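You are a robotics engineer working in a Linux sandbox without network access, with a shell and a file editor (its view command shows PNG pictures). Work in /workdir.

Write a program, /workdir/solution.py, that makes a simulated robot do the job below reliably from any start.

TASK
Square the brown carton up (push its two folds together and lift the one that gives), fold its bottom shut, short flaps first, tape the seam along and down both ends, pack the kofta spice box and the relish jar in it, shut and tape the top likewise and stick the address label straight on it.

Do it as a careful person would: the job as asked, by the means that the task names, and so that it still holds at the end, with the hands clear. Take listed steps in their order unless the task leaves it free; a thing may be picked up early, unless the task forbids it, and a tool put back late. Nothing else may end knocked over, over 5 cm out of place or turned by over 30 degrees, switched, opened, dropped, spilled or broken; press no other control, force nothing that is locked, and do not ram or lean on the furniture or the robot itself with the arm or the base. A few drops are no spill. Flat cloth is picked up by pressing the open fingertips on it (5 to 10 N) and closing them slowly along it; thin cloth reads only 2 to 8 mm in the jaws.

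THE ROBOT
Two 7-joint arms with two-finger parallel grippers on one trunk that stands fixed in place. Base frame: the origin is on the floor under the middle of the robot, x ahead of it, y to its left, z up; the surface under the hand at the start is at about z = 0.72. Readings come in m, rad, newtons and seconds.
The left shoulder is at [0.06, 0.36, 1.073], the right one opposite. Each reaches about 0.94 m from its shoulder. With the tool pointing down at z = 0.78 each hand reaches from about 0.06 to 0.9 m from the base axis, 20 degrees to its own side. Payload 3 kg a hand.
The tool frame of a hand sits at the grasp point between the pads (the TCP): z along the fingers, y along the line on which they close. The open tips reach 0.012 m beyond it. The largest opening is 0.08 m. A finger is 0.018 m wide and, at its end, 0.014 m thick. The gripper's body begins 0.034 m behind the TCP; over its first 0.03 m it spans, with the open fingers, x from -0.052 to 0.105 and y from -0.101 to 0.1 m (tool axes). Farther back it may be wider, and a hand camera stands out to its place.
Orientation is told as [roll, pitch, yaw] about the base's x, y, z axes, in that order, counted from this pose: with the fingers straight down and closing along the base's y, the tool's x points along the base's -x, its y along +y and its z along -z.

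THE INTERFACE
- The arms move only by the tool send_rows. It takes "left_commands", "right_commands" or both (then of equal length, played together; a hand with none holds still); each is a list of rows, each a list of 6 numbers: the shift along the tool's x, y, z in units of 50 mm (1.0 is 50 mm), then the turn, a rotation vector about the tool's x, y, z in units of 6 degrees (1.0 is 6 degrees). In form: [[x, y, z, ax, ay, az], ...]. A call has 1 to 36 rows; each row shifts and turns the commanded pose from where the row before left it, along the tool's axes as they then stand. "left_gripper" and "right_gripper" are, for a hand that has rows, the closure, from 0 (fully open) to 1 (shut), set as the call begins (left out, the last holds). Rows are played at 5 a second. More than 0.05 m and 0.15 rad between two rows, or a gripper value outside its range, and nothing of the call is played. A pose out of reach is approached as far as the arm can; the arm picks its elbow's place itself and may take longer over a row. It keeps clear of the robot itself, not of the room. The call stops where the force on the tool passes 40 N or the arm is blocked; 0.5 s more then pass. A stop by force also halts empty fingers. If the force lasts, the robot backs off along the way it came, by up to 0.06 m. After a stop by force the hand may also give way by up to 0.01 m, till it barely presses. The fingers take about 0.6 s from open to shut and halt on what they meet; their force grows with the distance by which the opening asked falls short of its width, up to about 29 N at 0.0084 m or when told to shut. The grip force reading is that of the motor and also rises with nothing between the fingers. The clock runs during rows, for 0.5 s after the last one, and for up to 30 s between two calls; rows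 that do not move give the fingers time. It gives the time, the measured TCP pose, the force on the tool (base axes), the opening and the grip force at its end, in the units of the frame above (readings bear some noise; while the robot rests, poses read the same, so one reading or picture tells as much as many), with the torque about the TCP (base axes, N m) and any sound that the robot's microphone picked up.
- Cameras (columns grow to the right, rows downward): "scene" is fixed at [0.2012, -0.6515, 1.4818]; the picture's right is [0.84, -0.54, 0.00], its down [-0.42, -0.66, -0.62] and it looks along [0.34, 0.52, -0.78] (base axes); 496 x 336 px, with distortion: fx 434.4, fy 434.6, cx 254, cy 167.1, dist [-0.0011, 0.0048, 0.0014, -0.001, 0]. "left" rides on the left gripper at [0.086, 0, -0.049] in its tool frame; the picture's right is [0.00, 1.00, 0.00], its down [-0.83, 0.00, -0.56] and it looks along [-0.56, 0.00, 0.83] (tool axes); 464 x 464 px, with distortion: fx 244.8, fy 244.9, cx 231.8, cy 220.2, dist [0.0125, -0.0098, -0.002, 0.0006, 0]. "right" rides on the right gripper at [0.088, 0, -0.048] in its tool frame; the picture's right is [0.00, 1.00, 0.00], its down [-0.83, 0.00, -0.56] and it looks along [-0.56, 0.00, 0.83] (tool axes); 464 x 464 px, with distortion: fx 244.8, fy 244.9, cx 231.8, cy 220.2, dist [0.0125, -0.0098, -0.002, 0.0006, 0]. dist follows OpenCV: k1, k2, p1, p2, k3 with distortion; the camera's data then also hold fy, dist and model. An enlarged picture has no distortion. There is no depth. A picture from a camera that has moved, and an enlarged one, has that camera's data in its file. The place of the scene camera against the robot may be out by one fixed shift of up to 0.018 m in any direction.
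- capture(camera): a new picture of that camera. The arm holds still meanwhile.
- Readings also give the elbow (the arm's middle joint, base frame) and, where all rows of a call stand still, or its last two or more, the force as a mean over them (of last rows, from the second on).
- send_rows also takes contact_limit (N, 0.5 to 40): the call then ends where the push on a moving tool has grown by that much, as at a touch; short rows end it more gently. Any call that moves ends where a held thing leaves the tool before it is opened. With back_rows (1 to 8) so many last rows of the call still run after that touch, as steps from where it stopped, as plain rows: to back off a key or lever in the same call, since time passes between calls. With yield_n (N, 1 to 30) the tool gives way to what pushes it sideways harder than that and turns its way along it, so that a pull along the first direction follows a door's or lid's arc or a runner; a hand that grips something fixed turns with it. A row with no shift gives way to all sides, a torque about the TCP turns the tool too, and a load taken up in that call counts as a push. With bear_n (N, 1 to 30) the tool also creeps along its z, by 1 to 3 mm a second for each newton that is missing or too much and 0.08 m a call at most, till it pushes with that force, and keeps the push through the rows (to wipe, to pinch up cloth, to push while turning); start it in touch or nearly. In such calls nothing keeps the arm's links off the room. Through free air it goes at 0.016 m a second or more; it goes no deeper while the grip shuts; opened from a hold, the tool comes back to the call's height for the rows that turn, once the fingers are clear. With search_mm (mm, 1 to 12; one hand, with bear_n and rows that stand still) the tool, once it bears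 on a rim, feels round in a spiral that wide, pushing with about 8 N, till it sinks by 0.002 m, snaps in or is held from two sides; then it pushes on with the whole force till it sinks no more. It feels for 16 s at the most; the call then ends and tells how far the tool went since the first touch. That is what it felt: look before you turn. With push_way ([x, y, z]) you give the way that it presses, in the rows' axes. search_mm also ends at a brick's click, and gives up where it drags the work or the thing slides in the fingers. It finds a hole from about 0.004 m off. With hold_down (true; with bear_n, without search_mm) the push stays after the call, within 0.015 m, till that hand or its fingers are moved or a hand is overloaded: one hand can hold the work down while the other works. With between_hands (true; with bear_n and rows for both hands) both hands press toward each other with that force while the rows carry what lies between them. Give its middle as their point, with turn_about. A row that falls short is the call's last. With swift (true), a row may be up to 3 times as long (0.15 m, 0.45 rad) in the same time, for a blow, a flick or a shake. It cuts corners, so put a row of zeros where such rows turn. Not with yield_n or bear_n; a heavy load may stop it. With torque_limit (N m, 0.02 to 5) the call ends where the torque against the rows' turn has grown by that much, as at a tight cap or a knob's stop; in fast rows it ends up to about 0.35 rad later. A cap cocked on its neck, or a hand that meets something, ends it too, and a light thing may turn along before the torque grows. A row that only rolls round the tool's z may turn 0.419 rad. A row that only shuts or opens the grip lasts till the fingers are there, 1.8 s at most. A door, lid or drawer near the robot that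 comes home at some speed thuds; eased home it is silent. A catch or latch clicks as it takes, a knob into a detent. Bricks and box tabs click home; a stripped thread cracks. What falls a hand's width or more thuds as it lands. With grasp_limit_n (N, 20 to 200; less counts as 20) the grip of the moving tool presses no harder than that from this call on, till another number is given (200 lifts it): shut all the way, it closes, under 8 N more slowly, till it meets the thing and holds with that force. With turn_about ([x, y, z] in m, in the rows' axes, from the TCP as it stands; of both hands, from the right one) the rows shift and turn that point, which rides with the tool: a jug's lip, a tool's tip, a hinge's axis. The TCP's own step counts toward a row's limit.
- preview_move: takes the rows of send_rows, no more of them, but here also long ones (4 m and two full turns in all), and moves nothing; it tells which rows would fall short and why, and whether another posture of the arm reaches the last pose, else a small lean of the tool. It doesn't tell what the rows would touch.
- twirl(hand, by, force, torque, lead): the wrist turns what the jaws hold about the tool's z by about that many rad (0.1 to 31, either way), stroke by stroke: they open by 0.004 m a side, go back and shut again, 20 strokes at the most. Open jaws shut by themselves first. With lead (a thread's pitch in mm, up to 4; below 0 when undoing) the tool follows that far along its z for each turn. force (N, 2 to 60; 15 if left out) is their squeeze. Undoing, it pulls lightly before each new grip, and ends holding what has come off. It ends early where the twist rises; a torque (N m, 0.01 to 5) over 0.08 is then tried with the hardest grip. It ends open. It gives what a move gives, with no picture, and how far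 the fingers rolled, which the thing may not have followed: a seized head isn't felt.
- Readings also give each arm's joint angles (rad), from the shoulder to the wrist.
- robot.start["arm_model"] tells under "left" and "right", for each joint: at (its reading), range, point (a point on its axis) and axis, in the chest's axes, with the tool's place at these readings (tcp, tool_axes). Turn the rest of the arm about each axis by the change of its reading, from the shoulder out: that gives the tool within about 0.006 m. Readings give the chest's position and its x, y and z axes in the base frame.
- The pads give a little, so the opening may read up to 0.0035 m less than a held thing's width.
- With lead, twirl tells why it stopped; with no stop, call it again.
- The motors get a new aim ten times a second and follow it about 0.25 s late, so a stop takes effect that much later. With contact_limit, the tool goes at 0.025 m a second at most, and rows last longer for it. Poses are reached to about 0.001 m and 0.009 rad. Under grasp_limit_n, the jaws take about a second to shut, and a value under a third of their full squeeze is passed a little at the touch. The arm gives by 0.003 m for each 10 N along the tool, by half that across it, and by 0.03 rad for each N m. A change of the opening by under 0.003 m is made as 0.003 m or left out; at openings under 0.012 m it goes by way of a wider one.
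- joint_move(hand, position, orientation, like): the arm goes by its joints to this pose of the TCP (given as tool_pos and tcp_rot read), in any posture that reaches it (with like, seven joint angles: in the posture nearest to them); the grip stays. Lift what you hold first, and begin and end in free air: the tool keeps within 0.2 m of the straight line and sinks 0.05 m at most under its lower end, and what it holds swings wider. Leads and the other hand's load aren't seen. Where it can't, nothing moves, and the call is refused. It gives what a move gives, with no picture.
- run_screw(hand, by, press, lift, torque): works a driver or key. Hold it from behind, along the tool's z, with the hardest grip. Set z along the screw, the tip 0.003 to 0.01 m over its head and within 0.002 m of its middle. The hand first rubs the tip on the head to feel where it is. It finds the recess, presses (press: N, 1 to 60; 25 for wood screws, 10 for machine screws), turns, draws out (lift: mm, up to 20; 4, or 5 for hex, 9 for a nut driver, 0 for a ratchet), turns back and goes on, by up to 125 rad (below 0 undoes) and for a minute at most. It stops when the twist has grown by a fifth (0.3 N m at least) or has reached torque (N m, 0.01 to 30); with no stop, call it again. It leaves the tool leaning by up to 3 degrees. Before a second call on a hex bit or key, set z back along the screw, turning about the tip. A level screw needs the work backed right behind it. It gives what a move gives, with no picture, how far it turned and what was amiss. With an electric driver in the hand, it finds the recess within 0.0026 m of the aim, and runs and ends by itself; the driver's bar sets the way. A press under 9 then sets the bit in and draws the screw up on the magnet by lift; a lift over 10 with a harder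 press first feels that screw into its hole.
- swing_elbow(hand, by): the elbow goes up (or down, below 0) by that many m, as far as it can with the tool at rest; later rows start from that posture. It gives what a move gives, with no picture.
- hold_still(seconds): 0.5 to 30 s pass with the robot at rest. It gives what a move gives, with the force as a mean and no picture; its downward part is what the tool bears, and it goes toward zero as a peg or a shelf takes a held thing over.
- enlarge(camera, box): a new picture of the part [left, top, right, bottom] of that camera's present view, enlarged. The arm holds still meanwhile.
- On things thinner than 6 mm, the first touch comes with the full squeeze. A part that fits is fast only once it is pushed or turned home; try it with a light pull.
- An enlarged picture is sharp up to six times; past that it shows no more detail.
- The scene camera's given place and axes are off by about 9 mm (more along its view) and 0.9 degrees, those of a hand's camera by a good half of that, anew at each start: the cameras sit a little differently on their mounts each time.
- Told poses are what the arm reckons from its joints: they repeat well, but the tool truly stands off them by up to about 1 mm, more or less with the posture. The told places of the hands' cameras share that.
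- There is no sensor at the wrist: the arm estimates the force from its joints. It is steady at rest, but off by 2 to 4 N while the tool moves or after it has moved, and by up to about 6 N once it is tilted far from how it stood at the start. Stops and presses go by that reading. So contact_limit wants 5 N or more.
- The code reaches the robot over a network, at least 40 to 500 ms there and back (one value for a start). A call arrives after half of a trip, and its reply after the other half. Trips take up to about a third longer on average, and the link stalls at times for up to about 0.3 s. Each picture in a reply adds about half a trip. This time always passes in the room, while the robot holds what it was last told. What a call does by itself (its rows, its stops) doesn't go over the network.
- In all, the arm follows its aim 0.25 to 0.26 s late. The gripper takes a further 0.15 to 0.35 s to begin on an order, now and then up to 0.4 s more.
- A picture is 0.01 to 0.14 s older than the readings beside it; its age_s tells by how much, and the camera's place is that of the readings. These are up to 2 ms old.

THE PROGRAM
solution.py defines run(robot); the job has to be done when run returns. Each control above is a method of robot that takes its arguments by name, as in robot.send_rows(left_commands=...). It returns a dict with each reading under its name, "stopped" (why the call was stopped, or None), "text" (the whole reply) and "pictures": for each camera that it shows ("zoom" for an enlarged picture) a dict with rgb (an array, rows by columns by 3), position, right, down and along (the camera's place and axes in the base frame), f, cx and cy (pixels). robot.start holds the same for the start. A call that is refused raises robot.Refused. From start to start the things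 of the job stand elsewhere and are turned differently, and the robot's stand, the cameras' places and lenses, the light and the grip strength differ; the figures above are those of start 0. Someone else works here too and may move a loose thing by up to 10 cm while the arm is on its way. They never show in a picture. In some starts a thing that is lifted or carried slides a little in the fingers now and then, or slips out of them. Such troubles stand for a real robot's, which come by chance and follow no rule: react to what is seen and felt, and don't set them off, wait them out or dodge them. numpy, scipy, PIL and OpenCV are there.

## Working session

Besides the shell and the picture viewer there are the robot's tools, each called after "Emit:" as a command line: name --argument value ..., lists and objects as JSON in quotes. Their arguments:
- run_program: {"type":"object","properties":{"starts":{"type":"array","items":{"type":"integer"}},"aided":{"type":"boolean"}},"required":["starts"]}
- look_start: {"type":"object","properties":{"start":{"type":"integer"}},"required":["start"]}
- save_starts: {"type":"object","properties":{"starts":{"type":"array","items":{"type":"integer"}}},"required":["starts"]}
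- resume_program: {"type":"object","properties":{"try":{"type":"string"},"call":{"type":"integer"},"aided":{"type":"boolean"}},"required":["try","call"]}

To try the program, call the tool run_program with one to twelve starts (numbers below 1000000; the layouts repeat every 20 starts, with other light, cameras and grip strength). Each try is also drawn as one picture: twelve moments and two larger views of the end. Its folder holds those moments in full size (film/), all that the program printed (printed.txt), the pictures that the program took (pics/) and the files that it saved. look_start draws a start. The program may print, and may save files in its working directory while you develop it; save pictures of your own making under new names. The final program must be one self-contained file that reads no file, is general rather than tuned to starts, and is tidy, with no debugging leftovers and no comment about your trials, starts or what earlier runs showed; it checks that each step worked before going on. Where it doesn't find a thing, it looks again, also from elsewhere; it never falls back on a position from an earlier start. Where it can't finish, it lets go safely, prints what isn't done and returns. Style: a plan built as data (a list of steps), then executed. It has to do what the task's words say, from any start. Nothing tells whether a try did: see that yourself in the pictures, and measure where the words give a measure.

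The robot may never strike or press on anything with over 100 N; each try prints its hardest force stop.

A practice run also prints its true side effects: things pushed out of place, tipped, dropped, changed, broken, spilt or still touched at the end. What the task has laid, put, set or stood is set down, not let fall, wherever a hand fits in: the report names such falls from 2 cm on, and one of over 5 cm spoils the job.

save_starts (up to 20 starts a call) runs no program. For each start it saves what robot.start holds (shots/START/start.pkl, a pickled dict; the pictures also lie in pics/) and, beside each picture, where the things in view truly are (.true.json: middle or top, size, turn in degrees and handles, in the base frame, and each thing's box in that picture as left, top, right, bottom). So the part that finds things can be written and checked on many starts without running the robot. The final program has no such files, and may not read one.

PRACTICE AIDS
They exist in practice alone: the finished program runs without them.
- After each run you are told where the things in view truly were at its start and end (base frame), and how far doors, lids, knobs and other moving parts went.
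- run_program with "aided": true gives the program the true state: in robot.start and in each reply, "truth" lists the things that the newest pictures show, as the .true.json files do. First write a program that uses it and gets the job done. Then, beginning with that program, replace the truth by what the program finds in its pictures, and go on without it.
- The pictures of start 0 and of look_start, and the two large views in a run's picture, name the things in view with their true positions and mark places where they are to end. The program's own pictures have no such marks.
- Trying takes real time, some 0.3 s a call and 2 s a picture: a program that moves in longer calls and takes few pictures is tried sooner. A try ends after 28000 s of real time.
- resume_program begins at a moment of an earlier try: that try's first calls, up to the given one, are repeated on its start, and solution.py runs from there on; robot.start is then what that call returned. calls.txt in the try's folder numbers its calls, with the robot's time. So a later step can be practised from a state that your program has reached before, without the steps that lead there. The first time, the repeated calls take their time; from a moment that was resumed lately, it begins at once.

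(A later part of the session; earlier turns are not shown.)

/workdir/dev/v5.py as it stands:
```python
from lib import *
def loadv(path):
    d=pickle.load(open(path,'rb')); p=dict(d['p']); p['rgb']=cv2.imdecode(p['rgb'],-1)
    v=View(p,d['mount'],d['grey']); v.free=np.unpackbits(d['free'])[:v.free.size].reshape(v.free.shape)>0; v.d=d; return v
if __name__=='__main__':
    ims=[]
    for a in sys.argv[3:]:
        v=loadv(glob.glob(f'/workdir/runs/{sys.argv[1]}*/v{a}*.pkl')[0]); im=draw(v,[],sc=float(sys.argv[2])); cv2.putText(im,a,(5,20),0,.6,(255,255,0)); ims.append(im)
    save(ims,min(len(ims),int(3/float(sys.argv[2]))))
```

Emit:
run_program --starts '[232,235,349,390,380,317,386,374,352,394]' --aided true

```text
start 232: the program ran to its end; ended at 1009 s after 423 calls; force stops 0; side effects: none; picture: runs/117_start232/film.png
truly, at the start (base frame, m): brown carton middle [0.551, -0.242, 0.722], turned -95.0 degrees; kofta spice box middle [0.523, 0.051, 0.74], turned -19.0 degrees; brown carton inside top [0.506, -0.238, 0.798], turned -95.0 degrees; relish jar middle [0.74, -0.098, 0.752], turned -22.0 degrees; address label middle [0.738, 0.025, 0.795], turned -68.0 degrees; label feeder middle [0.763, 0.034, 0.757], turned -68.0 degrees; brown carton back bottom flap middle [0.45, -0.384, 0.731], turned to 0.0 degrees (shut 90.0, open 0.0); brown carton back wall middle [0.538, -0.391, 0.731], turned to 178.0 degrees (shut 90.0, open 0.0); brown carton right bottom flap middle [0.451, -0.419, 0.724], turned to -0.0 degrees (shut 90.0, open 0.0); brown carton front bottom flap middle [0.462, -0.234, 0.722], turned to 0.0 degrees (shut 90.0, open 0.0); brown carton left bottom flap middle [0.469, -0.199, 0.728], turned to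 0.0 degrees (shut 90.0, open 0.0); brown carton left wall middle [0.553, -0.207, 0.728], turned to 2.0 degrees (shut 90.0, open 0.0); brown carton back top flap middle [0.627, -0.398, 0.731], turned to 0.0 degrees (shut 90.0, open 0.0); brown carton front top flap middle [0.639, -0.249, 0.722], turned to 0.0 degrees (shut 90.0, open 0.0); brown carton left top flap middle [0.638, -0.214, 0.728], turned to 0.0 degrees (shut 90.0, open 0.0)
truly, at the end (base frame, m): brown carton middle [0.552, -0.119, 0.773], turned 14.0 degrees; address label middle [0.535, -0.165, 0.825], turned -75.0 degrees; brown carton back top flap middle [0.582, -0.231, 0.823], turned to 90.0 degrees (shut 90.0, open 0.0); brown carton front top flap middle [0.561, -0.156, 0.823], turned to 90.1 degrees (shut 90.0, open 0.0); brown carton left top flap middle [0.5, -0.211, 0.819], turned to 89.8 degrees (shut 90.0, open 0.0); brown carton back wall middle [0.591, -0.268, 0.772], turned to 90.9 degrees (shut 90.0, open 0.0); brown carton right top flap middle [0.643, -0.176, 0.819], turned to 89.8 degrees (shut 90.0, open 0.0); brown carton left wall middle [0.463, -0.221, 0.773], turned to 89.1 degrees (shut 90.0, open 0.0); brown carton right wall middle [0.68, -0.167, 0.773], turned to 89.1 degrees (shut 90.0, open 0.0); label feeder middle [0.763, 0.034, 0.757], turned -68.0 degrees
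truly, parts that move: brown carton back bottom flap turns from 90 (shut) to 0 (open) degrees: 0 at the start, -13.3 to 90.5 on the way, 90 at the end; brown carton back wall turns from 90 (shut) to 0 (open) degrees: 178 at the start, 45 to 178 on the way, 90.9 at the end; brown carton right bottom flap turns from 90 (shut) to 0 (open) degrees: -0 at the start, -0 to 113.4 on the way, 89.7 at the end; brown carton front bottom flap turns from 90 (shut) to 0 (open) degrees: 0 at the start, -2.3 to 90.2 on the way, 90 at the end; brown carton left bottom flap turns from 90 (shut) to 0 (open) degrees: 0 at the start, 0 to 115.2 on the way, 89.7 at the end; brown carton left wall turns from 90 (shut) to 0 (open) degrees: 2 at the start, 2 to 135 on the way, 89.1 at the end; brown carton back top flap turns from 90 (shut) to 0 (open) degrees: 0 at the start, -99.4 to 90.6 on the way, 90 at the end; brown carton front top flap turns from 90 (shut) to 0 (open) degrees: 0 at the start, -98.8 to 90.3 on the way, 90.1 at the end
The carton is packed, taped and labelled.

start 235: the program ran to its end; ended at 903 s after 420 calls; force stops 0; side effects: none; picture: runs/117_start235/film.png
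truly, at the start (base frame, m): brown carton middle [0.576, -0.168, 0.722], turned -93.0 degrees; kofta spice box middle [0.606, 0.058, 0.74], turned -25.0 degrees; brown carton inside top [0.531, -0.166, 0.798], turned -93.0 degrees; relish jar middle [0.47, -0.024, 0.752], turned -12.0 degrees; address label middle [0.758, 0.026, 0.795], turned -94.0 degrees; brown carton back wall middle [0.568, -0.318, 0.731], turned to 178.0 degrees (shut 90.0, open 0.0); brown carton back bottom flap middle [0.479, -0.313, 0.731], turned to 0.0 degrees (shut 90.0, open 0.0); brown carton back top flap middle [0.656, -0.323, 0.731], turned to 0.0 degrees (shut 90.0, open 0.0); brown carton front bottom flap middle [0.487, -0.163, 0.722], turned to 0.0 degrees (shut 90.0, open 0.0); brown carton front top flap middle [0.664, -0.173, 0.722], turned to 0.0 degrees (shut 90.0, open 0.0); label feeder middle [0.784, 0.024, 0.757], turned -94.0 degrees; brown carton left wall middle [0.578, -0.133, 0.728], turned to 2.0 degrees (shut 90.0, open 0.0); brown carton left bottom flap middle [0.493, -0.129, 0.728], turned to 0.0 degrees (shut 90.0, open 0.0); brown carton left top flap middle [0.662, -0.138, 0.728], turned to 0.0 degrees (shut 90.0, open 0.0); red tape gun middle [0.656, -0.683, 0.749], turned 28.0 degrees
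truly, at the end (base frame, m): brown carton middle [0.529, -0.077, 0.773], turned 14.0 degrees; address label middle [0.529, -0.121, 0.825], turned -76.0 degrees; brown carton front top flap middle [0.538, -0.114, 0.823], turned to 90.2 degrees (shut 90.0, open 0.0); brown carton back top flap middle [0.56, -0.188, 0.823], turned to 90.0 degrees (shut 90.0, open 0.0); brown carton left top flap middle [0.478, -0.168, 0.819], turned to 89.9 degrees (shut 90.0, open 0.0); brown carton back wall middle [0.57, -0.225, 0.772], turned to 91.4 degrees (shut 90.0, open 0.0); brown carton left wall middle [0.441, -0.179, 0.772], turned to 88.6 degrees (shut 90.0, open 0.0); brown carton right top flap middle [0.621, -0.134, 0.819], turned to 89.9 degrees (shut 90.0, open 0.0); brown carton right wall middle [0.658, -0.124, 0.772], turned to 88.6 degrees (shut 90.0, open 0.0)
truly, parts that move: brown carton back wall turns from 90 (shut) to 0 (open) degrees: 178 at the start, 45 to 178 on the way, 91.4 at the end; brown carton back bottom flap turns from 90 (shut) to 0 (open) degrees: 0 at the start, -19 to 90.4 on the way, 90 at the end; brown carton back top flap turns from 90 (shut) to 0 (open) degrees: 0 at the start, -99.7 to 90.5 on the way, 90 at the end; brown carton front bottom flap turns from 90 (shut) to 0 (open) degrees: 0 at the start, -2.4 to 90.3 on the way, 90 at the end; brown carton front top flap turns from 90 (shut) to 0 (open) degrees: 0 at the start, -98.8 to 90.3 on the way, 90.2 at the end; brown carton left wall turns from 90 (shut) to 0 (open) degrees: 2 at the start, 2 to 135 on the way, 88.6 at the end; brown carton left bottom flap turns from 90 (shut) to 0 (open) degrees: 0 at the start, 0 to 112.3 on the way, 89.7 at the end; brown carton left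 top flap turns from 90 (shut) to 0 (open) degrees: 0 at the start, 0 to 114.3 on the way, 89.9 at the end
Trouble on trying to pack the relish jar: the jar is not where it was
The carton is packed, taped and labelled.

start 349: the program ran to its end; ended at 924 s after 397 calls; force stops 0; side effects: none; picture: runs/117_start349/film.png
truly, at the start (base frame, m): brown carton middle [0.569, -0.215, 0.722], turned -96.0 degrees; kofta spice box middle [0.6, -0.003, 0.74], turned -99.0 degrees; brown carton inside top [0.525, -0.21, 0.798], turned -96.0 degrees; relish jar middle [0.611, 0.164, 0.752], turned -70.0 degrees; address label middle [0.722, 0.042, 0.795], turned -79.0 degrees; brown carton back bottom flap middle [0.464, -0.354, 0.731], turned to 0.0 degrees (shut 90.0, open 0.0); brown carton front bottom flap middle [0.481, -0.205, 0.722], turned to 0.0 degrees (shut 90.0, open 0.0); brown carton back wall middle [0.552, -0.364, 0.731], turned to 178.0 degrees (shut 90.0, open 0.0); brown carton left bottom flap middle [0.489, -0.17, 0.728], turned to 0.0 degrees (shut 90.0, open 0.0); brown carton left wall middle [0.573, -0.18, 0.728], turned to 2.0 degrees (shut 90.0, open 0.0); brown carton back top flap middle [0.641, -0.374, 0.731], turned to 0.0 degrees (shut 90.0, open 0.0); brown carton front top flap middle [0.657, -0.225, 0.722], turned to 0.0 degrees (shut 90.0, open 0.0); brown carton left top flap middle [0.657, -0.189, 0.728], turned to 0.0 degrees (shut 90.0, open 0.0); label feeder middle [0.748, 0.047, 0.757], turned -79.0 degrees; red tape gun middle [0.616, -0.566, 0.749], turned -12.0 degrees
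truly, at the end (base frame, m): brown carton middle [0.547, -0.074, 0.773], turned 13.0 degrees; address label middle [0.545, -0.118, 0.825], turned -77.0 degrees; brown carton front top flap middle [0.556, -0.111, 0.823], turned to 90.1 degrees (shut 90.0, open 0.0); brown carton back top flap middle [0.577, -0.185, 0.823], turned to 90.0 degrees (shut 90.0, open 0.0); brown carton left top flap middle [0.494, -0.164, 0.819], turned to 89.8 degrees (shut 90.0, open 0.0); brown carton back wall middle [0.586, -0.223, 0.772], turned to 91.7 degrees (shut 90.0, open 0.0); brown carton left wall middle [0.457, -0.174, 0.772], turned to 88.3 degrees (shut 90.0, open 0.0); brown carton right top flap middle [0.638, -0.133, 0.819], turned to 89.8 degrees (shut 90.0, open 0.0); brown carton right wall middle [0.675, -0.123, 0.772], turned to 88.3 degrees (shut 90.0, open 0.0); red tape gun middle [0.622, -0.566, 0.749], turned -12.0 degrees; label feeder middle [0.748, 0.047, 0.757], turned -79.0 degrees
truly, parts that move: brown carton back bottom flap turns from 90 (shut) to 0 (open) degrees: 0 at the start, -15.3 to 90.3 on the way, 90 at the end; brown carton front bottom flap turns from 90 (shut) to 0 (open) degrees: 0 at the start, -2.3 to 90.3 on the way, 89.9 at the end; brown carton back wall turns from 90 (shut) to 0 (open) degrees: 178 at the start, 45 to 178 on the way, 91.7 at the end; brown carton left bottom flap turns from 90 (shut) to 0 (open) degrees: 0 at the start, 0 to 113.6 on the way, 89.7 at the end; brown carton left wall turns from 90 (shut) to 0 (open) degrees: 2 at the start, 2 to 135 on the way, 88.3 at the end; brown carton back top flap turns from 90 (shut) to 0 (open) degrees: 0 at the start, -100.5 to 90.5 on the way, 90 at the end; brown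 carton front top flap turns from 90 (shut) to 0 (open) degrees: 0 at the start, -98.7 to 90.3 on the way, 90.1 at the end; brown carton left top flap turns from 90 (shut) to 0 (open) degrees: 0 at the start, 0 to 123.5 on the way, 89.8 at the end
The carton is packed, taped and labelled.

start 390: the program ran to its end; ended at 907 s after 437 calls; force stops 0; side effects: none; picture: runs/117_start390/film.png
truly, at the start (base frame, m): brown carton middle [0.6, -0.225, 0.722], turned -90.0 degrees; kofta spice box middle [0.516, 0.037, 0.74], turned -58.0 degrees; brown carton inside top [0.555, -0.225, 0.798], turned -90.0 degrees; relish jar middle [0.597, 0.071, 0.752], turned 86.0 degrees; address label middle [0.695, 0.03, 0.795], turned -90.0 degrees; brown carton back bottom flap middle [0.511, -0.375, 0.731], turned to 0.0 degrees (shut 90.0, open 0.0); brown carton back wall middle [0.6, -0.375, 0.731], turned to 178.0 degrees (shut 90.0, open 0.0); label feeder middle [0.721, 0.03, 0.757], turned -90.0 degrees; brown carton back top flap middle [0.689, -0.375, 0.731], turned to 0.0 degrees (shut 90.0, open 0.0); brown carton front bottom flap middle [0.511, -0.225, 0.722], turned to 0.0 degrees (shut 90.0, open 0.0); brown carton left bottom flap middle [0.515, -0.19, 0.728], turned to 0.0 degrees (shut 90.0, open 0.0); brown carton left wall middle [0.6, -0.19, 0.728], turned to 2.0 degrees (shut 90.0, open 0.0); brown carton front top flap middle [0.689, -0.225, 0.722], turned to 0.0 degrees (shut 90.0, open 0.0); brown carton left top flap middle [0.685, -0.19, 0.728], turned to 0.0 degrees (shut 90.0, open 0.0); red tape gun middle [0.564, -0.656, 0.749], turned 10.0 degrees
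truly, at the end (base frame, m): brown carton middle [0.525, -0.088, 0.773], turned 19.0 degrees; address label middle [0.527, -0.133, 0.825], turned -71.0 degrees; brown carton front top flap middle [0.537, -0.124, 0.823], turned to 90.2 degrees (shut 90.0, open 0.0); brown carton back top flap middle [0.563, -0.197, 0.823], turned to 90.1 degrees (shut 90.0, open 0.0); brown carton left top flap middle [0.48, -0.184, 0.819], turned to 89.8 degrees (shut 90.0, open 0.0); brown carton back wall middle [0.576, -0.233, 0.772], turned to 90.8 degrees (shut 90.0, open 0.0); brown carton right top flap middle [0.62, -0.137, 0.819], turned to 89.8 degrees (shut 90.0, open 0.0); brown carton left wall middle [0.444, -0.197, 0.772], turned to 89.2 degrees (shut 90.0, open 0.0); brown carton right wall middle [0.656, -0.125, 0.772], turned to 89.2 degrees (shut 90.0, open 0.0); label feeder middle [0.721, 0.03, 0.757], turned -90.0 degrees; red tape gun middle [0.566, -0.653, 0.749], turned 11.0 degrees
truly, parts that move: brown carton back bottom flap turns from 90 (shut) to 0 (open) degrees: 0 at the start, -15.8 to 90.1 on the way, 89.9 at the end; brown carton back wall turns from 90 (shut) to 0 (open) degrees: 178 at the start, 45 to 178 on the way, 90.8 at the end; brown carton back top flap turns from 90 (shut) to 0 (open) degrees: 0 at the start, -99 to 90.3 on the way, 90.1 at the end; brown carton front bottom flap turns from 90 (shut) to 0 (open) degrees: 0 at the start, -2.3 to 90.1 on the way, 89.9 at the end; brown carton left bottom flap turns from 90 (shut) to 0 (open) degrees: 0 at the start, 0 to 112.3 on the way, 89.7 at the end; brown carton left wall turns from 90 (shut) to 0 (open) degrees: 2 at the start, 2 to 135 on the way, 89.2 at the end; brown carton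 front top flap turns from 90 (shut) to 0 (open) degrees: 0 at the start, -98.8 to 90.3 on the way, 90.2 at the end; brown carton left top flap turns from 90 (shut) to 0 (open) degrees: 0 at the start, 0 to 117.6 on the way, 89.8 at the end
Trouble on trying to pack the relish jar: stopped in row 5 (right hand): the held thing left the tool; the com
The carton is packed, taped and labelled.

start 380: the program ran to its end; ended at 935 s after 415 calls; force stops 0; side effects: none; picture: runs/117_start380/film.png
truly, at the start (base frame, m): brown carton middle [0.537, -0.162, 0.722], turned -117.0 degrees; kofta spice box middle [0.514, 0.195, 0.74], turned -170.0 degrees; brown carton inside top [0.497, -0.141, 0.798], turned -117.0 degrees; relish jar middle [0.473, 0.052, 0.752], turned 154.0 degrees; address label middle [0.633, 0.122, 0.795], turned -118.0 degrees; label feeder middle [0.656, 0.11, 0.757], turned -118.0 degrees; brown carton back top flap middle [0.547, -0.336, 0.731], turned to 0.0 degrees (shut 90.0, open 0.0); brown carton back wall middle [0.468, -0.295, 0.731], turned to 178.0 degrees (shut 90.0, open 0.0); brown carton front top flap middle [0.616, -0.202, 0.722], turned to 0.0 degrees (shut 90.0, open 0.0); brown carton left top flap middle [0.628, -0.169, 0.728], turned to 0.0 degrees (shut 90.0, open 0.0); brown carton back bottom flap middle [0.389, -0.254, 0.731], turned to 0.0 degrees (shut 90.0, open 0.0); leaflet middle [0.855, -0.246, 0.853], turned -101.0 degrees; brown carton left wall middle [0.553, -0.13, 0.728], turned to 2.0 degrees (shut 90.0, open 0.0); brown carton front bottom flap middle [0.458, -0.121, 0.722], turned to 0.0 degrees (shut 90.0, open 0.0); red tape gun middle [0.571, -0.652, 0.749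], turned 35.0 degrees; brown carton left bottom flap middle [0.477, -0.092, 0.728], turned to 0.0 degrees (shut 90.0, open 0.0)
truly, at the end (base frame, m): brown carton middle [0.501, -0.117, 0.773], turned 19.0 degrees; address label middle [0.5, -0.161, 0.825], turned -72.0 degrees; brown carton front top flap middle [0.514, -0.153, 0.823], turned to 90.2 degrees (shut 90.0, open 0.0); brown carton back top flap middle [0.542, -0.225, 0.823], turned to 90.0 degrees (shut 90.0, open 0.0); brown carton left top flap middle [0.458, -0.212, 0.819], turned to 89.9 degrees (shut 90.0, open 0.0); brown carton back wall middle [0.555, -0.261, 0.772], turned to 91.7 degrees (shut 90.0, open 0.0); brown carton left wall middle [0.422, -0.225, 0.772], turned to 88.3 degrees (shut 90.0, open 0.0); brown carton right top flap middle [0.598, -0.166, 0.819], turned to 89.9 degrees (shut 90.0, open 0.0); brown carton right wall middle [0.634, -0.153, 0.772], turned to 88.3 degrees (shut 90.0, open 0.0); red tape gun middle [0.566, -0.649, 0.749], turned 36.0 degrees; label feeder middle [0.656, 0.11, 0.757], turned -118.0 degrees
truly, parts that move: brown carton back top flap turns from 90 (shut) to 0 (open) degrees: 0 at the start, -99.2 to 90.5 on the way, 90 at the end; brown carton back wall turns from 90 (shut) to 0 (open) degrees: 178 at the start, 45 to 178 on the way, 91.7 at the end; brown carton front top flap turns from 90 (shut) to 0 (open) degrees: 0 at the start, -99.5 to 90.3 on the way, 90.2 at the end; brown carton left top flap turns from 90 (shut) to 0 (open) degrees: 0 at the start, 0 to 122.2 on the way, 89.9 at the end; brown carton back bottom flap turns from 90 (shut) to 0 (open) degrees: 0 at the start, -18.7 to 90.3 on the way, 90 at the end; brown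 carton left wall turns from 90 (shut) to 0 (open) degrees: 2 at the start, 2 to 135 on the way, 88.3 at the end; brown carton front bottom flap turns from 90 (shut) to 0 (open) degrees: 0 at the start, -2.4 to 90.3 on the way, 90 at the end; brown carton left bottom flap turns from 90 (shut) to 0 (open) degrees: 0 at the start, 0 to 110.4 on the way, 89.7 at the end
The carton is packed, taped and labelled.

start 317: the program ran to its end; ended at 936 s after 444 calls; force stops 0; side effects: none; picture: runs/117_start317/film.png
truly, at the start (base frame, m): brown carton middle [0.514, -0.127, 0.722], turned -87.0 degrees; kofta spice box middle [0.6, 0.2, 0.74], turned -64.0 degrees; brown carton inside top [0.47, -0.13, 0.798], turned -87.0 degrees; relish jar middle [0.393, 0.045, 0.752], turned -58.0 degrees; address label middle [0.594, 0.065, 0.795], turned -88.0 degrees; label feeder middle [0.62, 0.066, 0.757], turned -88.0 degrees; brown carton back wall middle [0.521, -0.277, 0.731], turned to 178.0 degrees (shut 90.0, open 0.0); brown carton back top flap middle [0.61, -0.273, 0.731], turned to 0.0 degrees (shut 90.0, open 0.0); brown carton left wall middle [0.512, -0.092, 0.728], turned to 2.0 degrees (shut 90.0, open 0.0); brown carton front top flap middle [0.603, -0.123, 0.722], turned to 0.0 degrees (shut 90.0, open 0.0); brown carton back bottom flap middle [0.433, -0.281, 0.731], turned to 0.0 degrees (shut 90.0, open 0.0); brown carton left top flap middle [0.597, -0.088, 0.728], turned to 0.0 degrees (shut 90.0, open 0.0); leaflet middle [0.8, -0.184, 0.853], turned -88.0 degrees; brown carton front bottom flap middle [0.425, -0.132, 0.722], turned to 0.0 degrees (shut 90.0, open 0.0); brown carton left bottom flap middle [0.428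, -0.096, 0.728], turned to 0.0 degrees (shut 90.0, open 0.0); red tape gun middle [0.492, -0.5, 0.749], turned 10.0 degrees
truly, at the end (base frame, m): brown carton middle [0.472, -0.075, 0.773], turned 27.0 degrees; address label middle [0.48, -0.119, 0.825], turned -62.0 degrees; brown carton front top flap middle [0.49, -0.109, 0.823], turned to 90.1 degrees (shut 90.0, open 0.0); brown carton left top flap middle [0.442, -0.177, 0.819], turned to 89.8 degrees (shut 90.0, open 0.0); brown carton back top flap middle [0.526, -0.178, 0.823], turned to 90.0 degrees (shut 90.0, open 0.0); brown carton left wall middle [0.408, -0.195, 0.772], turned to 89.6 degrees (shut 90.0, open 0.0); brown carton back wall middle [0.543, -0.211, 0.772], turned to 90.4 degrees (shut 90.0, open 0.0); brown carton right top flap middle [0.573, -0.11, 0.819], turned to 89.8 degrees (shut 90.0, open 0.0); red tape gun middle [0.49, -0.499, 0.749], turned 11.0 degrees; label feeder middle [0.62, 0.066, 0.757], turned -88.0 degrees; leaflet middle [0.8, -0.184, 0.853], turned -88.0 degrees
truly, parts that move: brown carton back wall turns from 90 (shut) to 0 (open) degrees: 178 at the start, 45 to 178 on the way, 90.4 at the end; brown carton back top flap turns from 90 (shut) to 0 (open) degrees: 0 at the start, -98.8 to 90.3 on the way, 90 at the end; brown carton left wall turns from 90 (shut) to 0 (open) degrees: 2 at the start, 2 to 135 on the way, 89.6 at the end; brown carton front top flap turns from 90 (shut) to 0 (open) degrees: 0 at the start, -99 to 90.3 on the way, 90.1 at the end; brown carton back bottom flap turns from 90 (shut) to 0 (open) degrees: 0 at the start, -36.2 to 90.5 on the way, 90 at the end; brown carton left top flap turns from 90 (shut) to 0 (open) degrees: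 0 at the start, -1.3 to 118.3 on the way, 89.8 at the end; brown carton front bottom flap turns from 90 (shut) to 0 (open) degrees: 0 at the start, -2.4 to 90.3 on the way, 89.9 at the end; brown carton left bottom flap turns from 90 (shut) to 0 (open) degrees: 0 at the start, 0 to 109.7 on the way, 89.7 at the end
Trouble on trying to pack the spice box: stopped in row 5 (right hand): the held thing left the tool; the comm
The carton is packed, taped and labelled.

start 386: the program ran to its end; ended at 1192 s after 463 calls; force stops 0; side effects: none; picture: runs/117_start386/film.png
truly, at the start (base frame, m): brown carton middle [0.6, -0.125, 0.722], turned -90.0 degrees; kofta spice box middle [0.475, 0.192, 0.74], turned 3.0 degrees; brown carton inside top [0.555, -0.125, 0.798], turned -90.0 degrees; relish jar middle [0.496, 0.027, 0.752], turned 95.0 degrees; address label middle [0.695, 0.13, 0.795], turned -90.0 degrees; brown carton back bottom flap middle [0.511, -0.275, 0.731], turned to 0.0 degrees (shut 90.0, open 0.0); brown carton right bottom flap middle [0.515, -0.31, 0.724], turned to -0.0 degrees (shut 90.0, open 0.0); brown carton back wall middle [0.6, -0.275, 0.731], turned to 178.0 degrees (shut 90.0, open 0.0); brown carton right wall middle [0.6, -0.31, 0.724], turned to 2.0 degrees (shut 90.0, open 0.0); brown carton front bottom flap middle [0.511, -0.125, 0.722], turned to 0.0 degrees (shut 90.0, open 0.0); label feeder middle [0.721, 0.13, 0.757], turned -90.0 degrees; brown carton left bottom flap middle [0.515, -0.09, 0.728], turned to 0.0 degrees (shut 90.0, open 0.0); brown carton left wall middle [0.6, -0.09, 0.728], turned to 2.0 degrees (shut 90.0, open 0.0); brown carton back top flap middle [0.689,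 -0.275, 0.731], turned to 0.0 degrees (shut 90.0, open 0.0); brown carton right top flap middle [0.685, -0.31, 0.724], turned to -0.0 degrees (shut 90.0, open 0.0); brown carton front top flap middle [0.689, -0.125, 0.722], turned to 0.0 degrees (shut 90.0, open 0.0)
truly, at the end (base frame, m): brown carton middle [0.528, -0.091, 0.773], turned 19.0 degrees; address label middle [0.53, -0.133, 0.825], turned -71.0 degrees; brown carton front top flap middle [0.54, -0.127, 0.823], turned to 90.2 degrees (shut 90.0, open 0.0); brown carton back top flap middle [0.569, -0.198, 0.823], turned to 90.0 degrees (shut 90.0, open 0.0); brown carton left top flap middle [0.484, -0.185, 0.819], turned to 89.8 degrees (shut 90.0, open 0.0); brown carton back wall middle [0.581, -0.235, 0.772], turned to 91.9 degrees (shut 90.0, open 0.0); brown carton left wall middle [0.448, -0.198, 0.772], turned to 88.1 degrees (shut 90.0, open 0.0); brown carton right top flap middle [0.625, -0.14, 0.819], turned to 89.8 degrees (shut 90.0, open 0.0); brown carton right wall middle [0.66, -0.127, 0.772], turned to 88.1 degrees (shut 90.0, open 0.0); red tape gun middle [0.566, -0.558, 0.749], turned 12.0 degrees
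truly, parts that move: brown carton back bottom flap turns from 90 (shut) to 0 (open) degrees: 0 at the start, -17.1 to 90.3 on the way, 90 at the end; brown carton right bottom flap turns from 90 (shut) to 0 (open) degrees: -0 at the start, -0 to 111.2 on the way, 89.7 at the end; brown carton back wall turns from 90 (shut) to 0 (open) degrees: 178 at the start, 45 to 178 on the way, 91.9 at the end; brown carton right wall turns from 90 (shut) to 0 (open) degrees: 2 at the start, 2 to 135 on the way, 88.1 at the end; brown carton front bottom flap turns from 90 (shut) to 0 (open) degrees: 0 at the start, -2.3 to 90.3 on the way, 89.9 at the end; brown carton left bottom flap turns from 90 (shut) to 0 (open) degrees: 0 at the start, 0 to 113.5 on the way, 89.7 at the end; brown carton left wall turns from 90 (shut) to 0 (open) degrees: 2 at the start, 2 to 135 on the way, 88.1 at the end; brown carton back top flap turns from 90 (shut) to 0 (open) degrees: 0 at the start, -99.3 to 90.3 on the way, 90 at the end
Trouble on trying to tape the top: the gun has slid in the fingers
Trouble on trying to tape the top: the gun has slid in the fingers
The carton is packed, taped and labelled.

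start 374: the program ran to its end; ended at 1034 s after 413 calls; force stops 0; side effects: none; picture: runs/117_start374/film.png
truly, at the start (base frame, m): brown carton middle [0.612, -0.225, 0.722], turned -87.0 degrees; kofta spice box middle [0.494, 0.128, 0.74], turned -80.0 degrees; brown carton inside top [0.568, -0.227, 0.798], turned -87.0 degrees; relish jar middle [0.45, -0.075, 0.752], turned 142.0 degrees; address label middle [0.708, 0.02, 0.795], turned -109.0 degrees; brown carton back bottom flap middle [0.531, -0.379, 0.731], turned to 0.0 degrees (shut 90.0, open 0.0); brown carton front bottom flap middle [0.524, -0.229, 0.722], turned to 0.0 degrees (shut 90.0, open 0.0); brown carton left bottom flap middle [0.526, -0.194, 0.728], turned to 0.0 degrees (shut 90.0, open 0.0); brown carton right bottom flap middle [0.537, -0.414, 0.724], turned to -0.0 degrees (shut 90.0, open 0.0); label feeder middle [0.732, 0.012, 0.757], turned -109.0 degrees; brown carton back wall middle [0.62, -0.374, 0.731], turned to 178.0 degrees (shut 90.0, open 0.0); brown carton left wall middle [0.61, -0.19, 0.728], turned to 2.0 degrees (shut 90.0, open 0.0); brown carton right wall middle [0.622, -0.41, 0.724], turned to 2.0 degrees (shut 90.0, open 0.0); brown carton back top flap middle [0.709, -0.37, 0.731], turned to 0.0 degrees (shut 90.0, open 0.0); brown carton left top flap middle [0.695, -0.185, 0.728], turned to 0.0 degrees (shut 90.0, open 0.0); brown carton front top flap middle [0.701, -0.22, 0.722], turned to 0.0 degrees (shut 90.0, open 0.0)
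truly, at the end (base frame, m): brown carton middle [0.501, -0.092, 0.773], turned 19.0 degrees; address label middle [0.505, -0.136, 0.825], turned -71.0 degrees; brown carton front top flap middle [0.514, -0.128, 0.823], turned to 90.1 degrees (shut 90.0, open 0.0); brown carton back top flap middle [0.544, -0.199, 0.823], turned to 90.0 degrees (shut 90.0, open 0.0); brown carton left top flap middle [0.459, -0.187, 0.819], turned to 89.8 degrees (shut 90.0, open 0.0); brown carton back wall middle [0.557, -0.235, 0.772], turned to 91.9 degrees (shut 90.0, open 0.0); brown carton left wall middle [0.424, -0.201, 0.773], turned to 88.1 degrees (shut 90.0, open 0.0); brown carton right top flap middle [0.599, -0.14, 0.819], turned to 89.8 degrees (shut 90.0, open 0.0); brown carton right wall middle [0.635, -0.127, 0.773], turned to 88.1 degrees (shut 90.0, open 0.0); label feeder middle [0.732, 0.012, 0.757], turned -109.0 degrees
truly, parts that move: brown carton back bottom flap turns from 90 (shut) to 0 (open) degrees: 0 at the start, -19.3 to 90.4 on the way, 90 at the end; brown carton front bottom flap turns from 90 (shut) to 0 (open) degrees: 0 at the start, -2.3 to 90.3 on the way, 89.9 at the end; brown carton left bottom flap turns from 90 (shut) to 0 (open) degrees: 0 at the start, 0 to 112.1 on the way, 89.7 at the end; brown carton right bottom flap turns from 90 (shut) to 0 (open) degrees: -0 at the start, -0 to 115.9 on the way, 89.7 at the end; brown carton back wall turns from 90 (shut) to 0 (open) degrees: 178 at the start, 45 to 178 on the way, 91.9 at the end; brown carton left wall turns from 90 (shut) to 0 (open) degrees: 2 at the start, 2 to 135 on the way, 88.1 at the end; brown carton right wall turns from 90 (shut) to 0 (open) degrees: 2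 at the start, 2 to 135 on the way, 88.1 at the end; brown carton back top flap turns from 90 (shut) to 0 (open) degrees: 0 at the start, -99.4 to 90.5 on the way, 90 at the end
The carton is packed, taped and labelled.

start 352: the program ran to its end; ended at 918 s after 420 calls; force stops 0; side effects: none; picture: runs/117_start352/film.png
truly, at the start (base frame, m): brown carton middle [0.551, -0.242, 0.722], turned -95.0 degrees; kofta spice box middle [0.523, 0.051, 0.74], turned -19.0 degrees; brown carton inside top [0.506, -0.238, 0.798], turned -95.0 degrees; relish jar middle [0.74, -0.098, 0.752], turned -22.0 degrees; address label middle [0.738, 0.025, 0.795], turned -68.0 degrees; brown carton back bottom flap middle [0.45, -0.384, 0.731], turned to 0.0 degrees (shut 90.0, open 0.0); brown carton back wall middle [0.538, -0.391, 0.731], turned to 178.0 degrees (shut 90.0, open 0.0); brown carton right bottom flap middle [0.451, -0.419, 0.724], turned to -0.0 degrees (shut 90.0, open 0.0); brown carton right wall middle [0.535, -0.426, 0.724], turned to 2.0 degrees (shut 90.0, open 0.0); brown carton back top flap middle [0.627, -0.398, 0.731], turned to 0.0 degrees (shut 90.0, open 0.0); brown carton right top flap middle [0.62, -0.433, 0.724], turned to -0.0 degrees (shut 90.0, open 0.0); brown carton front bottom flap middle [0.462, -0.234, 0.722], turned to 0.0 degrees (shut 90.0, open 0.0); brown carton left bottom flap middle [0.469, -0.199, 0.728], turned to 0.0 degrees (shut 90.0, open 0.0); brown carton left wall middle [0.553, -0.207, 0.728], turned to 2.0 degrees (shut 90.0, open 0.0); brown carton front top flap middle [0.639, -0.249, 0.722], turned to 0.0 degrees (shut 90.0, open 0.0); brown carton left top flap middle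 [0.638, -0.214, 0.728], turned to 0.0 degrees (shut 90.0, open 0.0)
truly, at the end (base frame, m): brown carton middle [0.562, -0.119, 0.773], turned 13.0 degrees; address label middle [0.559, -0.161, 0.825], turned -76.0 degrees; brown carton front top flap middle [0.57, -0.157, 0.823], turned to 90.2 degrees (shut 90.0, open 0.0); brown carton back top flap middle [0.591, -0.231, 0.823], turned to 90.0 degrees (shut 90.0, open 0.0); brown carton left top flap middle [0.508, -0.209, 0.819], turned to 89.8 degrees (shut 90.0, open 0.0); brown carton back wall middle [0.599, -0.268, 0.772], turned to 91.6 degrees (shut 90.0, open 0.0); brown carton left wall middle [0.471, -0.218, 0.772], turned to 88.4 degrees (shut 90.0, open 0.0); brown carton right top flap middle [0.652, -0.179, 0.819], turned to 89.8 degrees (shut 90.0, open 0.0); brown carton right wall middle [0.69, -0.17, 0.772], turned to 88.4 degrees (shut 90.0, open 0.0); label feeder middle [0.763, 0.034, 0.757], turned -68.0 degrees
truly, parts that move: brown carton back bottom flap turns from 90 (shut) to 0 (open) degrees: 0 at the start, -19.5 to 90.5 on the way, 90 at the end; brown carton back wall turns from 90 (shut) to 0 (open) degrees: 178 at the start, 45 to 178 on the way, 91.6 at the end; brown carton right bottom flap turns from 90 (shut) to 0 (open) degrees: -0 at the start, -0 to 116.7 on the way, 89.7 at the end; brown carton right wall turns from 90 (shut) to 0 (open) degrees: 2 at the start, 2 to 135 on the way, 88.4 at the end; brown carton back top flap turns from 90 (shut) to 0 (open) degrees: 0 at the start, -100.3 to 90.3 on the way, 90 at the end; brown carton right top flap turns from 90 (shut) to 0 (open) degrees: -0 at the start, -0 to 119.3 on the way, 89.8 at the end; brown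 carton front bottom flap turns from 90 (shut) to 0 (open) degrees: 0 at the start, -2.3 to 90.3 on the way, 90 at the end; brown carton left bottom flap turns from 90 (shut) to 0 (open) degrees: 0 at the start, 0 to 114.5 on the way, 89.7 at the end
The carton is packed, taped and labelled.

start 394: the program ran to its end; ended at 1042 s after 419 calls; force stops 0; side effects: none; picture: runs/117_start394/film.png
truly, at the start (base frame, m): brown carton middle [0.612, -0.225, 0.722], turned -87.0 degrees; kofta spice box middle [0.494, 0.128, 0.74], turned -80.0 degrees; brown carton inside top [0.568, -0.227, 0.798], turned -87.0 degrees; relish jar middle [0.45, -0.075, 0.752], turned 142.0 degrees; address label middle [0.708, 0.02, 0.795], turned -109.0 degrees; label feeder middle [0.732, 0.012, 0.757], turned -109.0 degrees; brown carton back bottom flap middle [0.531, -0.379, 0.731], turned to 0.0 degrees (shut 90.0, open 0.0); brown carton front bottom flap middle [0.524, -0.229, 0.722], turned to 0.0 degrees (shut 90.0, open 0.0); brown carton left bottom flap middle [0.526, -0.194, 0.728], turned to 0.0 degrees (shut 90.0, open 0.0); brown carton right bottom flap middle [0.537, -0.414, 0.724], turned to -0.0 degrees (shut 90.0, open 0.0); brown carton back wall middle [0.62, -0.374, 0.731], turned to 178.0 degrees (shut 90.0, open 0.0); brown carton left wall middle [0.61, -0.19, 0.728], turned to 2.0 degrees (shut 90.0, open 0.0); brown carton right wall middle [0.622, -0.41, 0.724], turned to 2.0 degrees (shut 90.0, open 0.0); brown carton back top flap middle [0.709, -0.37, 0.731], turned to 0.0 degrees (shut 90.0, open 0.0); brown carton left top flap middle [0.695, -0.185, 0.728], turned to 0.0 degrees (shut 90.0, open 0.0); brown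 carton front top flap middle [0.701, -0.22, 0.722], turned to 0.0 degrees (shut 90.0, open 0.0)
truly, at the end (base frame, m): brown carton middle [0.5, -0.09, 0.773], turned 18.0 degrees; address label middle [0.501, -0.136, 0.825], turned -72.0 degrees; brown carton front top flap middle [0.512, -0.126, 0.823], turned to 90.1 degrees (shut 90.0, open 0.0); brown carton back top flap middle [0.54, -0.198, 0.823], turned to 90.0 degrees (shut 90.0, open 0.0); brown carton left top flap middle [0.456, -0.184, 0.819], turned to 89.8 degrees (shut 90.0, open 0.0); brown carton back wall middle [0.552, -0.234, 0.772], turned to 91.4 degrees (shut 90.0, open 0.0); brown carton left wall middle [0.42, -0.197, 0.772], turned to 88.6 degrees (shut 90.0, open 0.0); brown carton right top flap middle [0.596, -0.14, 0.819], turned to 89.8 degrees (shut 90.0, open 0.0); brown carton right wall middle [0.632, -0.127, 0.772], turned to 88.6 degrees (shut 90.0, open 0.0); label feeder middle [0.733, 0.012, 0.757], turned -109.0 degrees
truly, parts that move: brown carton back bottom flap turns from 90 (shut) to 0 (open) degrees: 0 at the start, -15.1 to 90.5 on the way, 90 at the end; brown carton front bottom flap turns from 90 (shut) to 0 (open) degrees: 0 at the start, -2.3 to 90.3 on the way, 89.9 at the end; brown carton left bottom flap turns from 90 (shut) to 0 (open) degrees: 0 at the start, 0 to 114.3 on the way, 89.7 at the end; brown carton right bottom flap turns from 90 (shut) to 0 (open) degrees: -0 at the start, -0 to 116.3 on the way, 89.7 at the end; brown carton back wall turns from 90 (shut) to 0 (open) degrees: 178 at the start, 45 to 178 on the way, 91.4 at the end; brown carton left wall turns from 90 (shut) to 0 (open) degrees: 2 at the start, 2 to 135 on the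 way, 88.6 at the end; brown carton right wall turns from 90 (shut) to 0 (open) degrees: 2 at the start, 2 to 135 on the way, 88.6 at the end; brown carton back top flap turns from 90 (shut) to 0 (open) degrees: 0 at the start, -99.1 to 90.3 on the way, 90 at the end
The carton is packed, taped and labelled.
```

```bash
cd /workdir/dev; python v8.py 117; python sm.py 117 2>&1 | cut -c1-260 | head -60
```

```text
117_start232 last 22 | c 552 -119 773 y14 t90 w89 t 90 90 90 90
117_start235 last 22 | c 529 -77 773 y14 t90 w89 t 90 90 90 90
     13 rouble('the jar is not where it was') 1228
117_start317 last 22 | c 472 -75 773 y27 t90 w90 t 90 90 90 90
     12/221 pack:1796 STOP the held thing left the tool; the commanded p
     12 rouble('stopped in row 5 (right hand): the held thing left the tool; the commanded pose is now the
     limits  forces 3L36@square_up:1518 3R37@square_up:1518
117_start349 last 22 | c 547 -74 773 y13 t90 w88 t 90 90 90 90
117_start352 last 22 | c 562 -119 773 y13 t90 w88 t 90 90 90 90
117_start374 last 22 | c 501 -92 773 y19 t90 w88 t 90 90 90 90
117_start380 last 22 | c 501 -117 773 y19 t90 w88 t 90 90 90 90
117_start386 last 22 | c 528 -91 773 y19 t90 w88 t 90 90 90 90
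     18 rouble('the gun has slid in the fingers') 50
     18 rouble('the gun has slid in the fingers') 50
117_start390 last 22 | c 525 -88 773 y19 t90 w89 t 90 90 90 90
     13/244 pack:1796 STOP the held thing left the tool; the commanded p
     13 rouble('stopped in row 5 (right hand): the held thing left the tool; the commanded pose is now the
117_start394 last 22 | c 500 -90 773 y18 t90 w89 t 90 90 90 90
```

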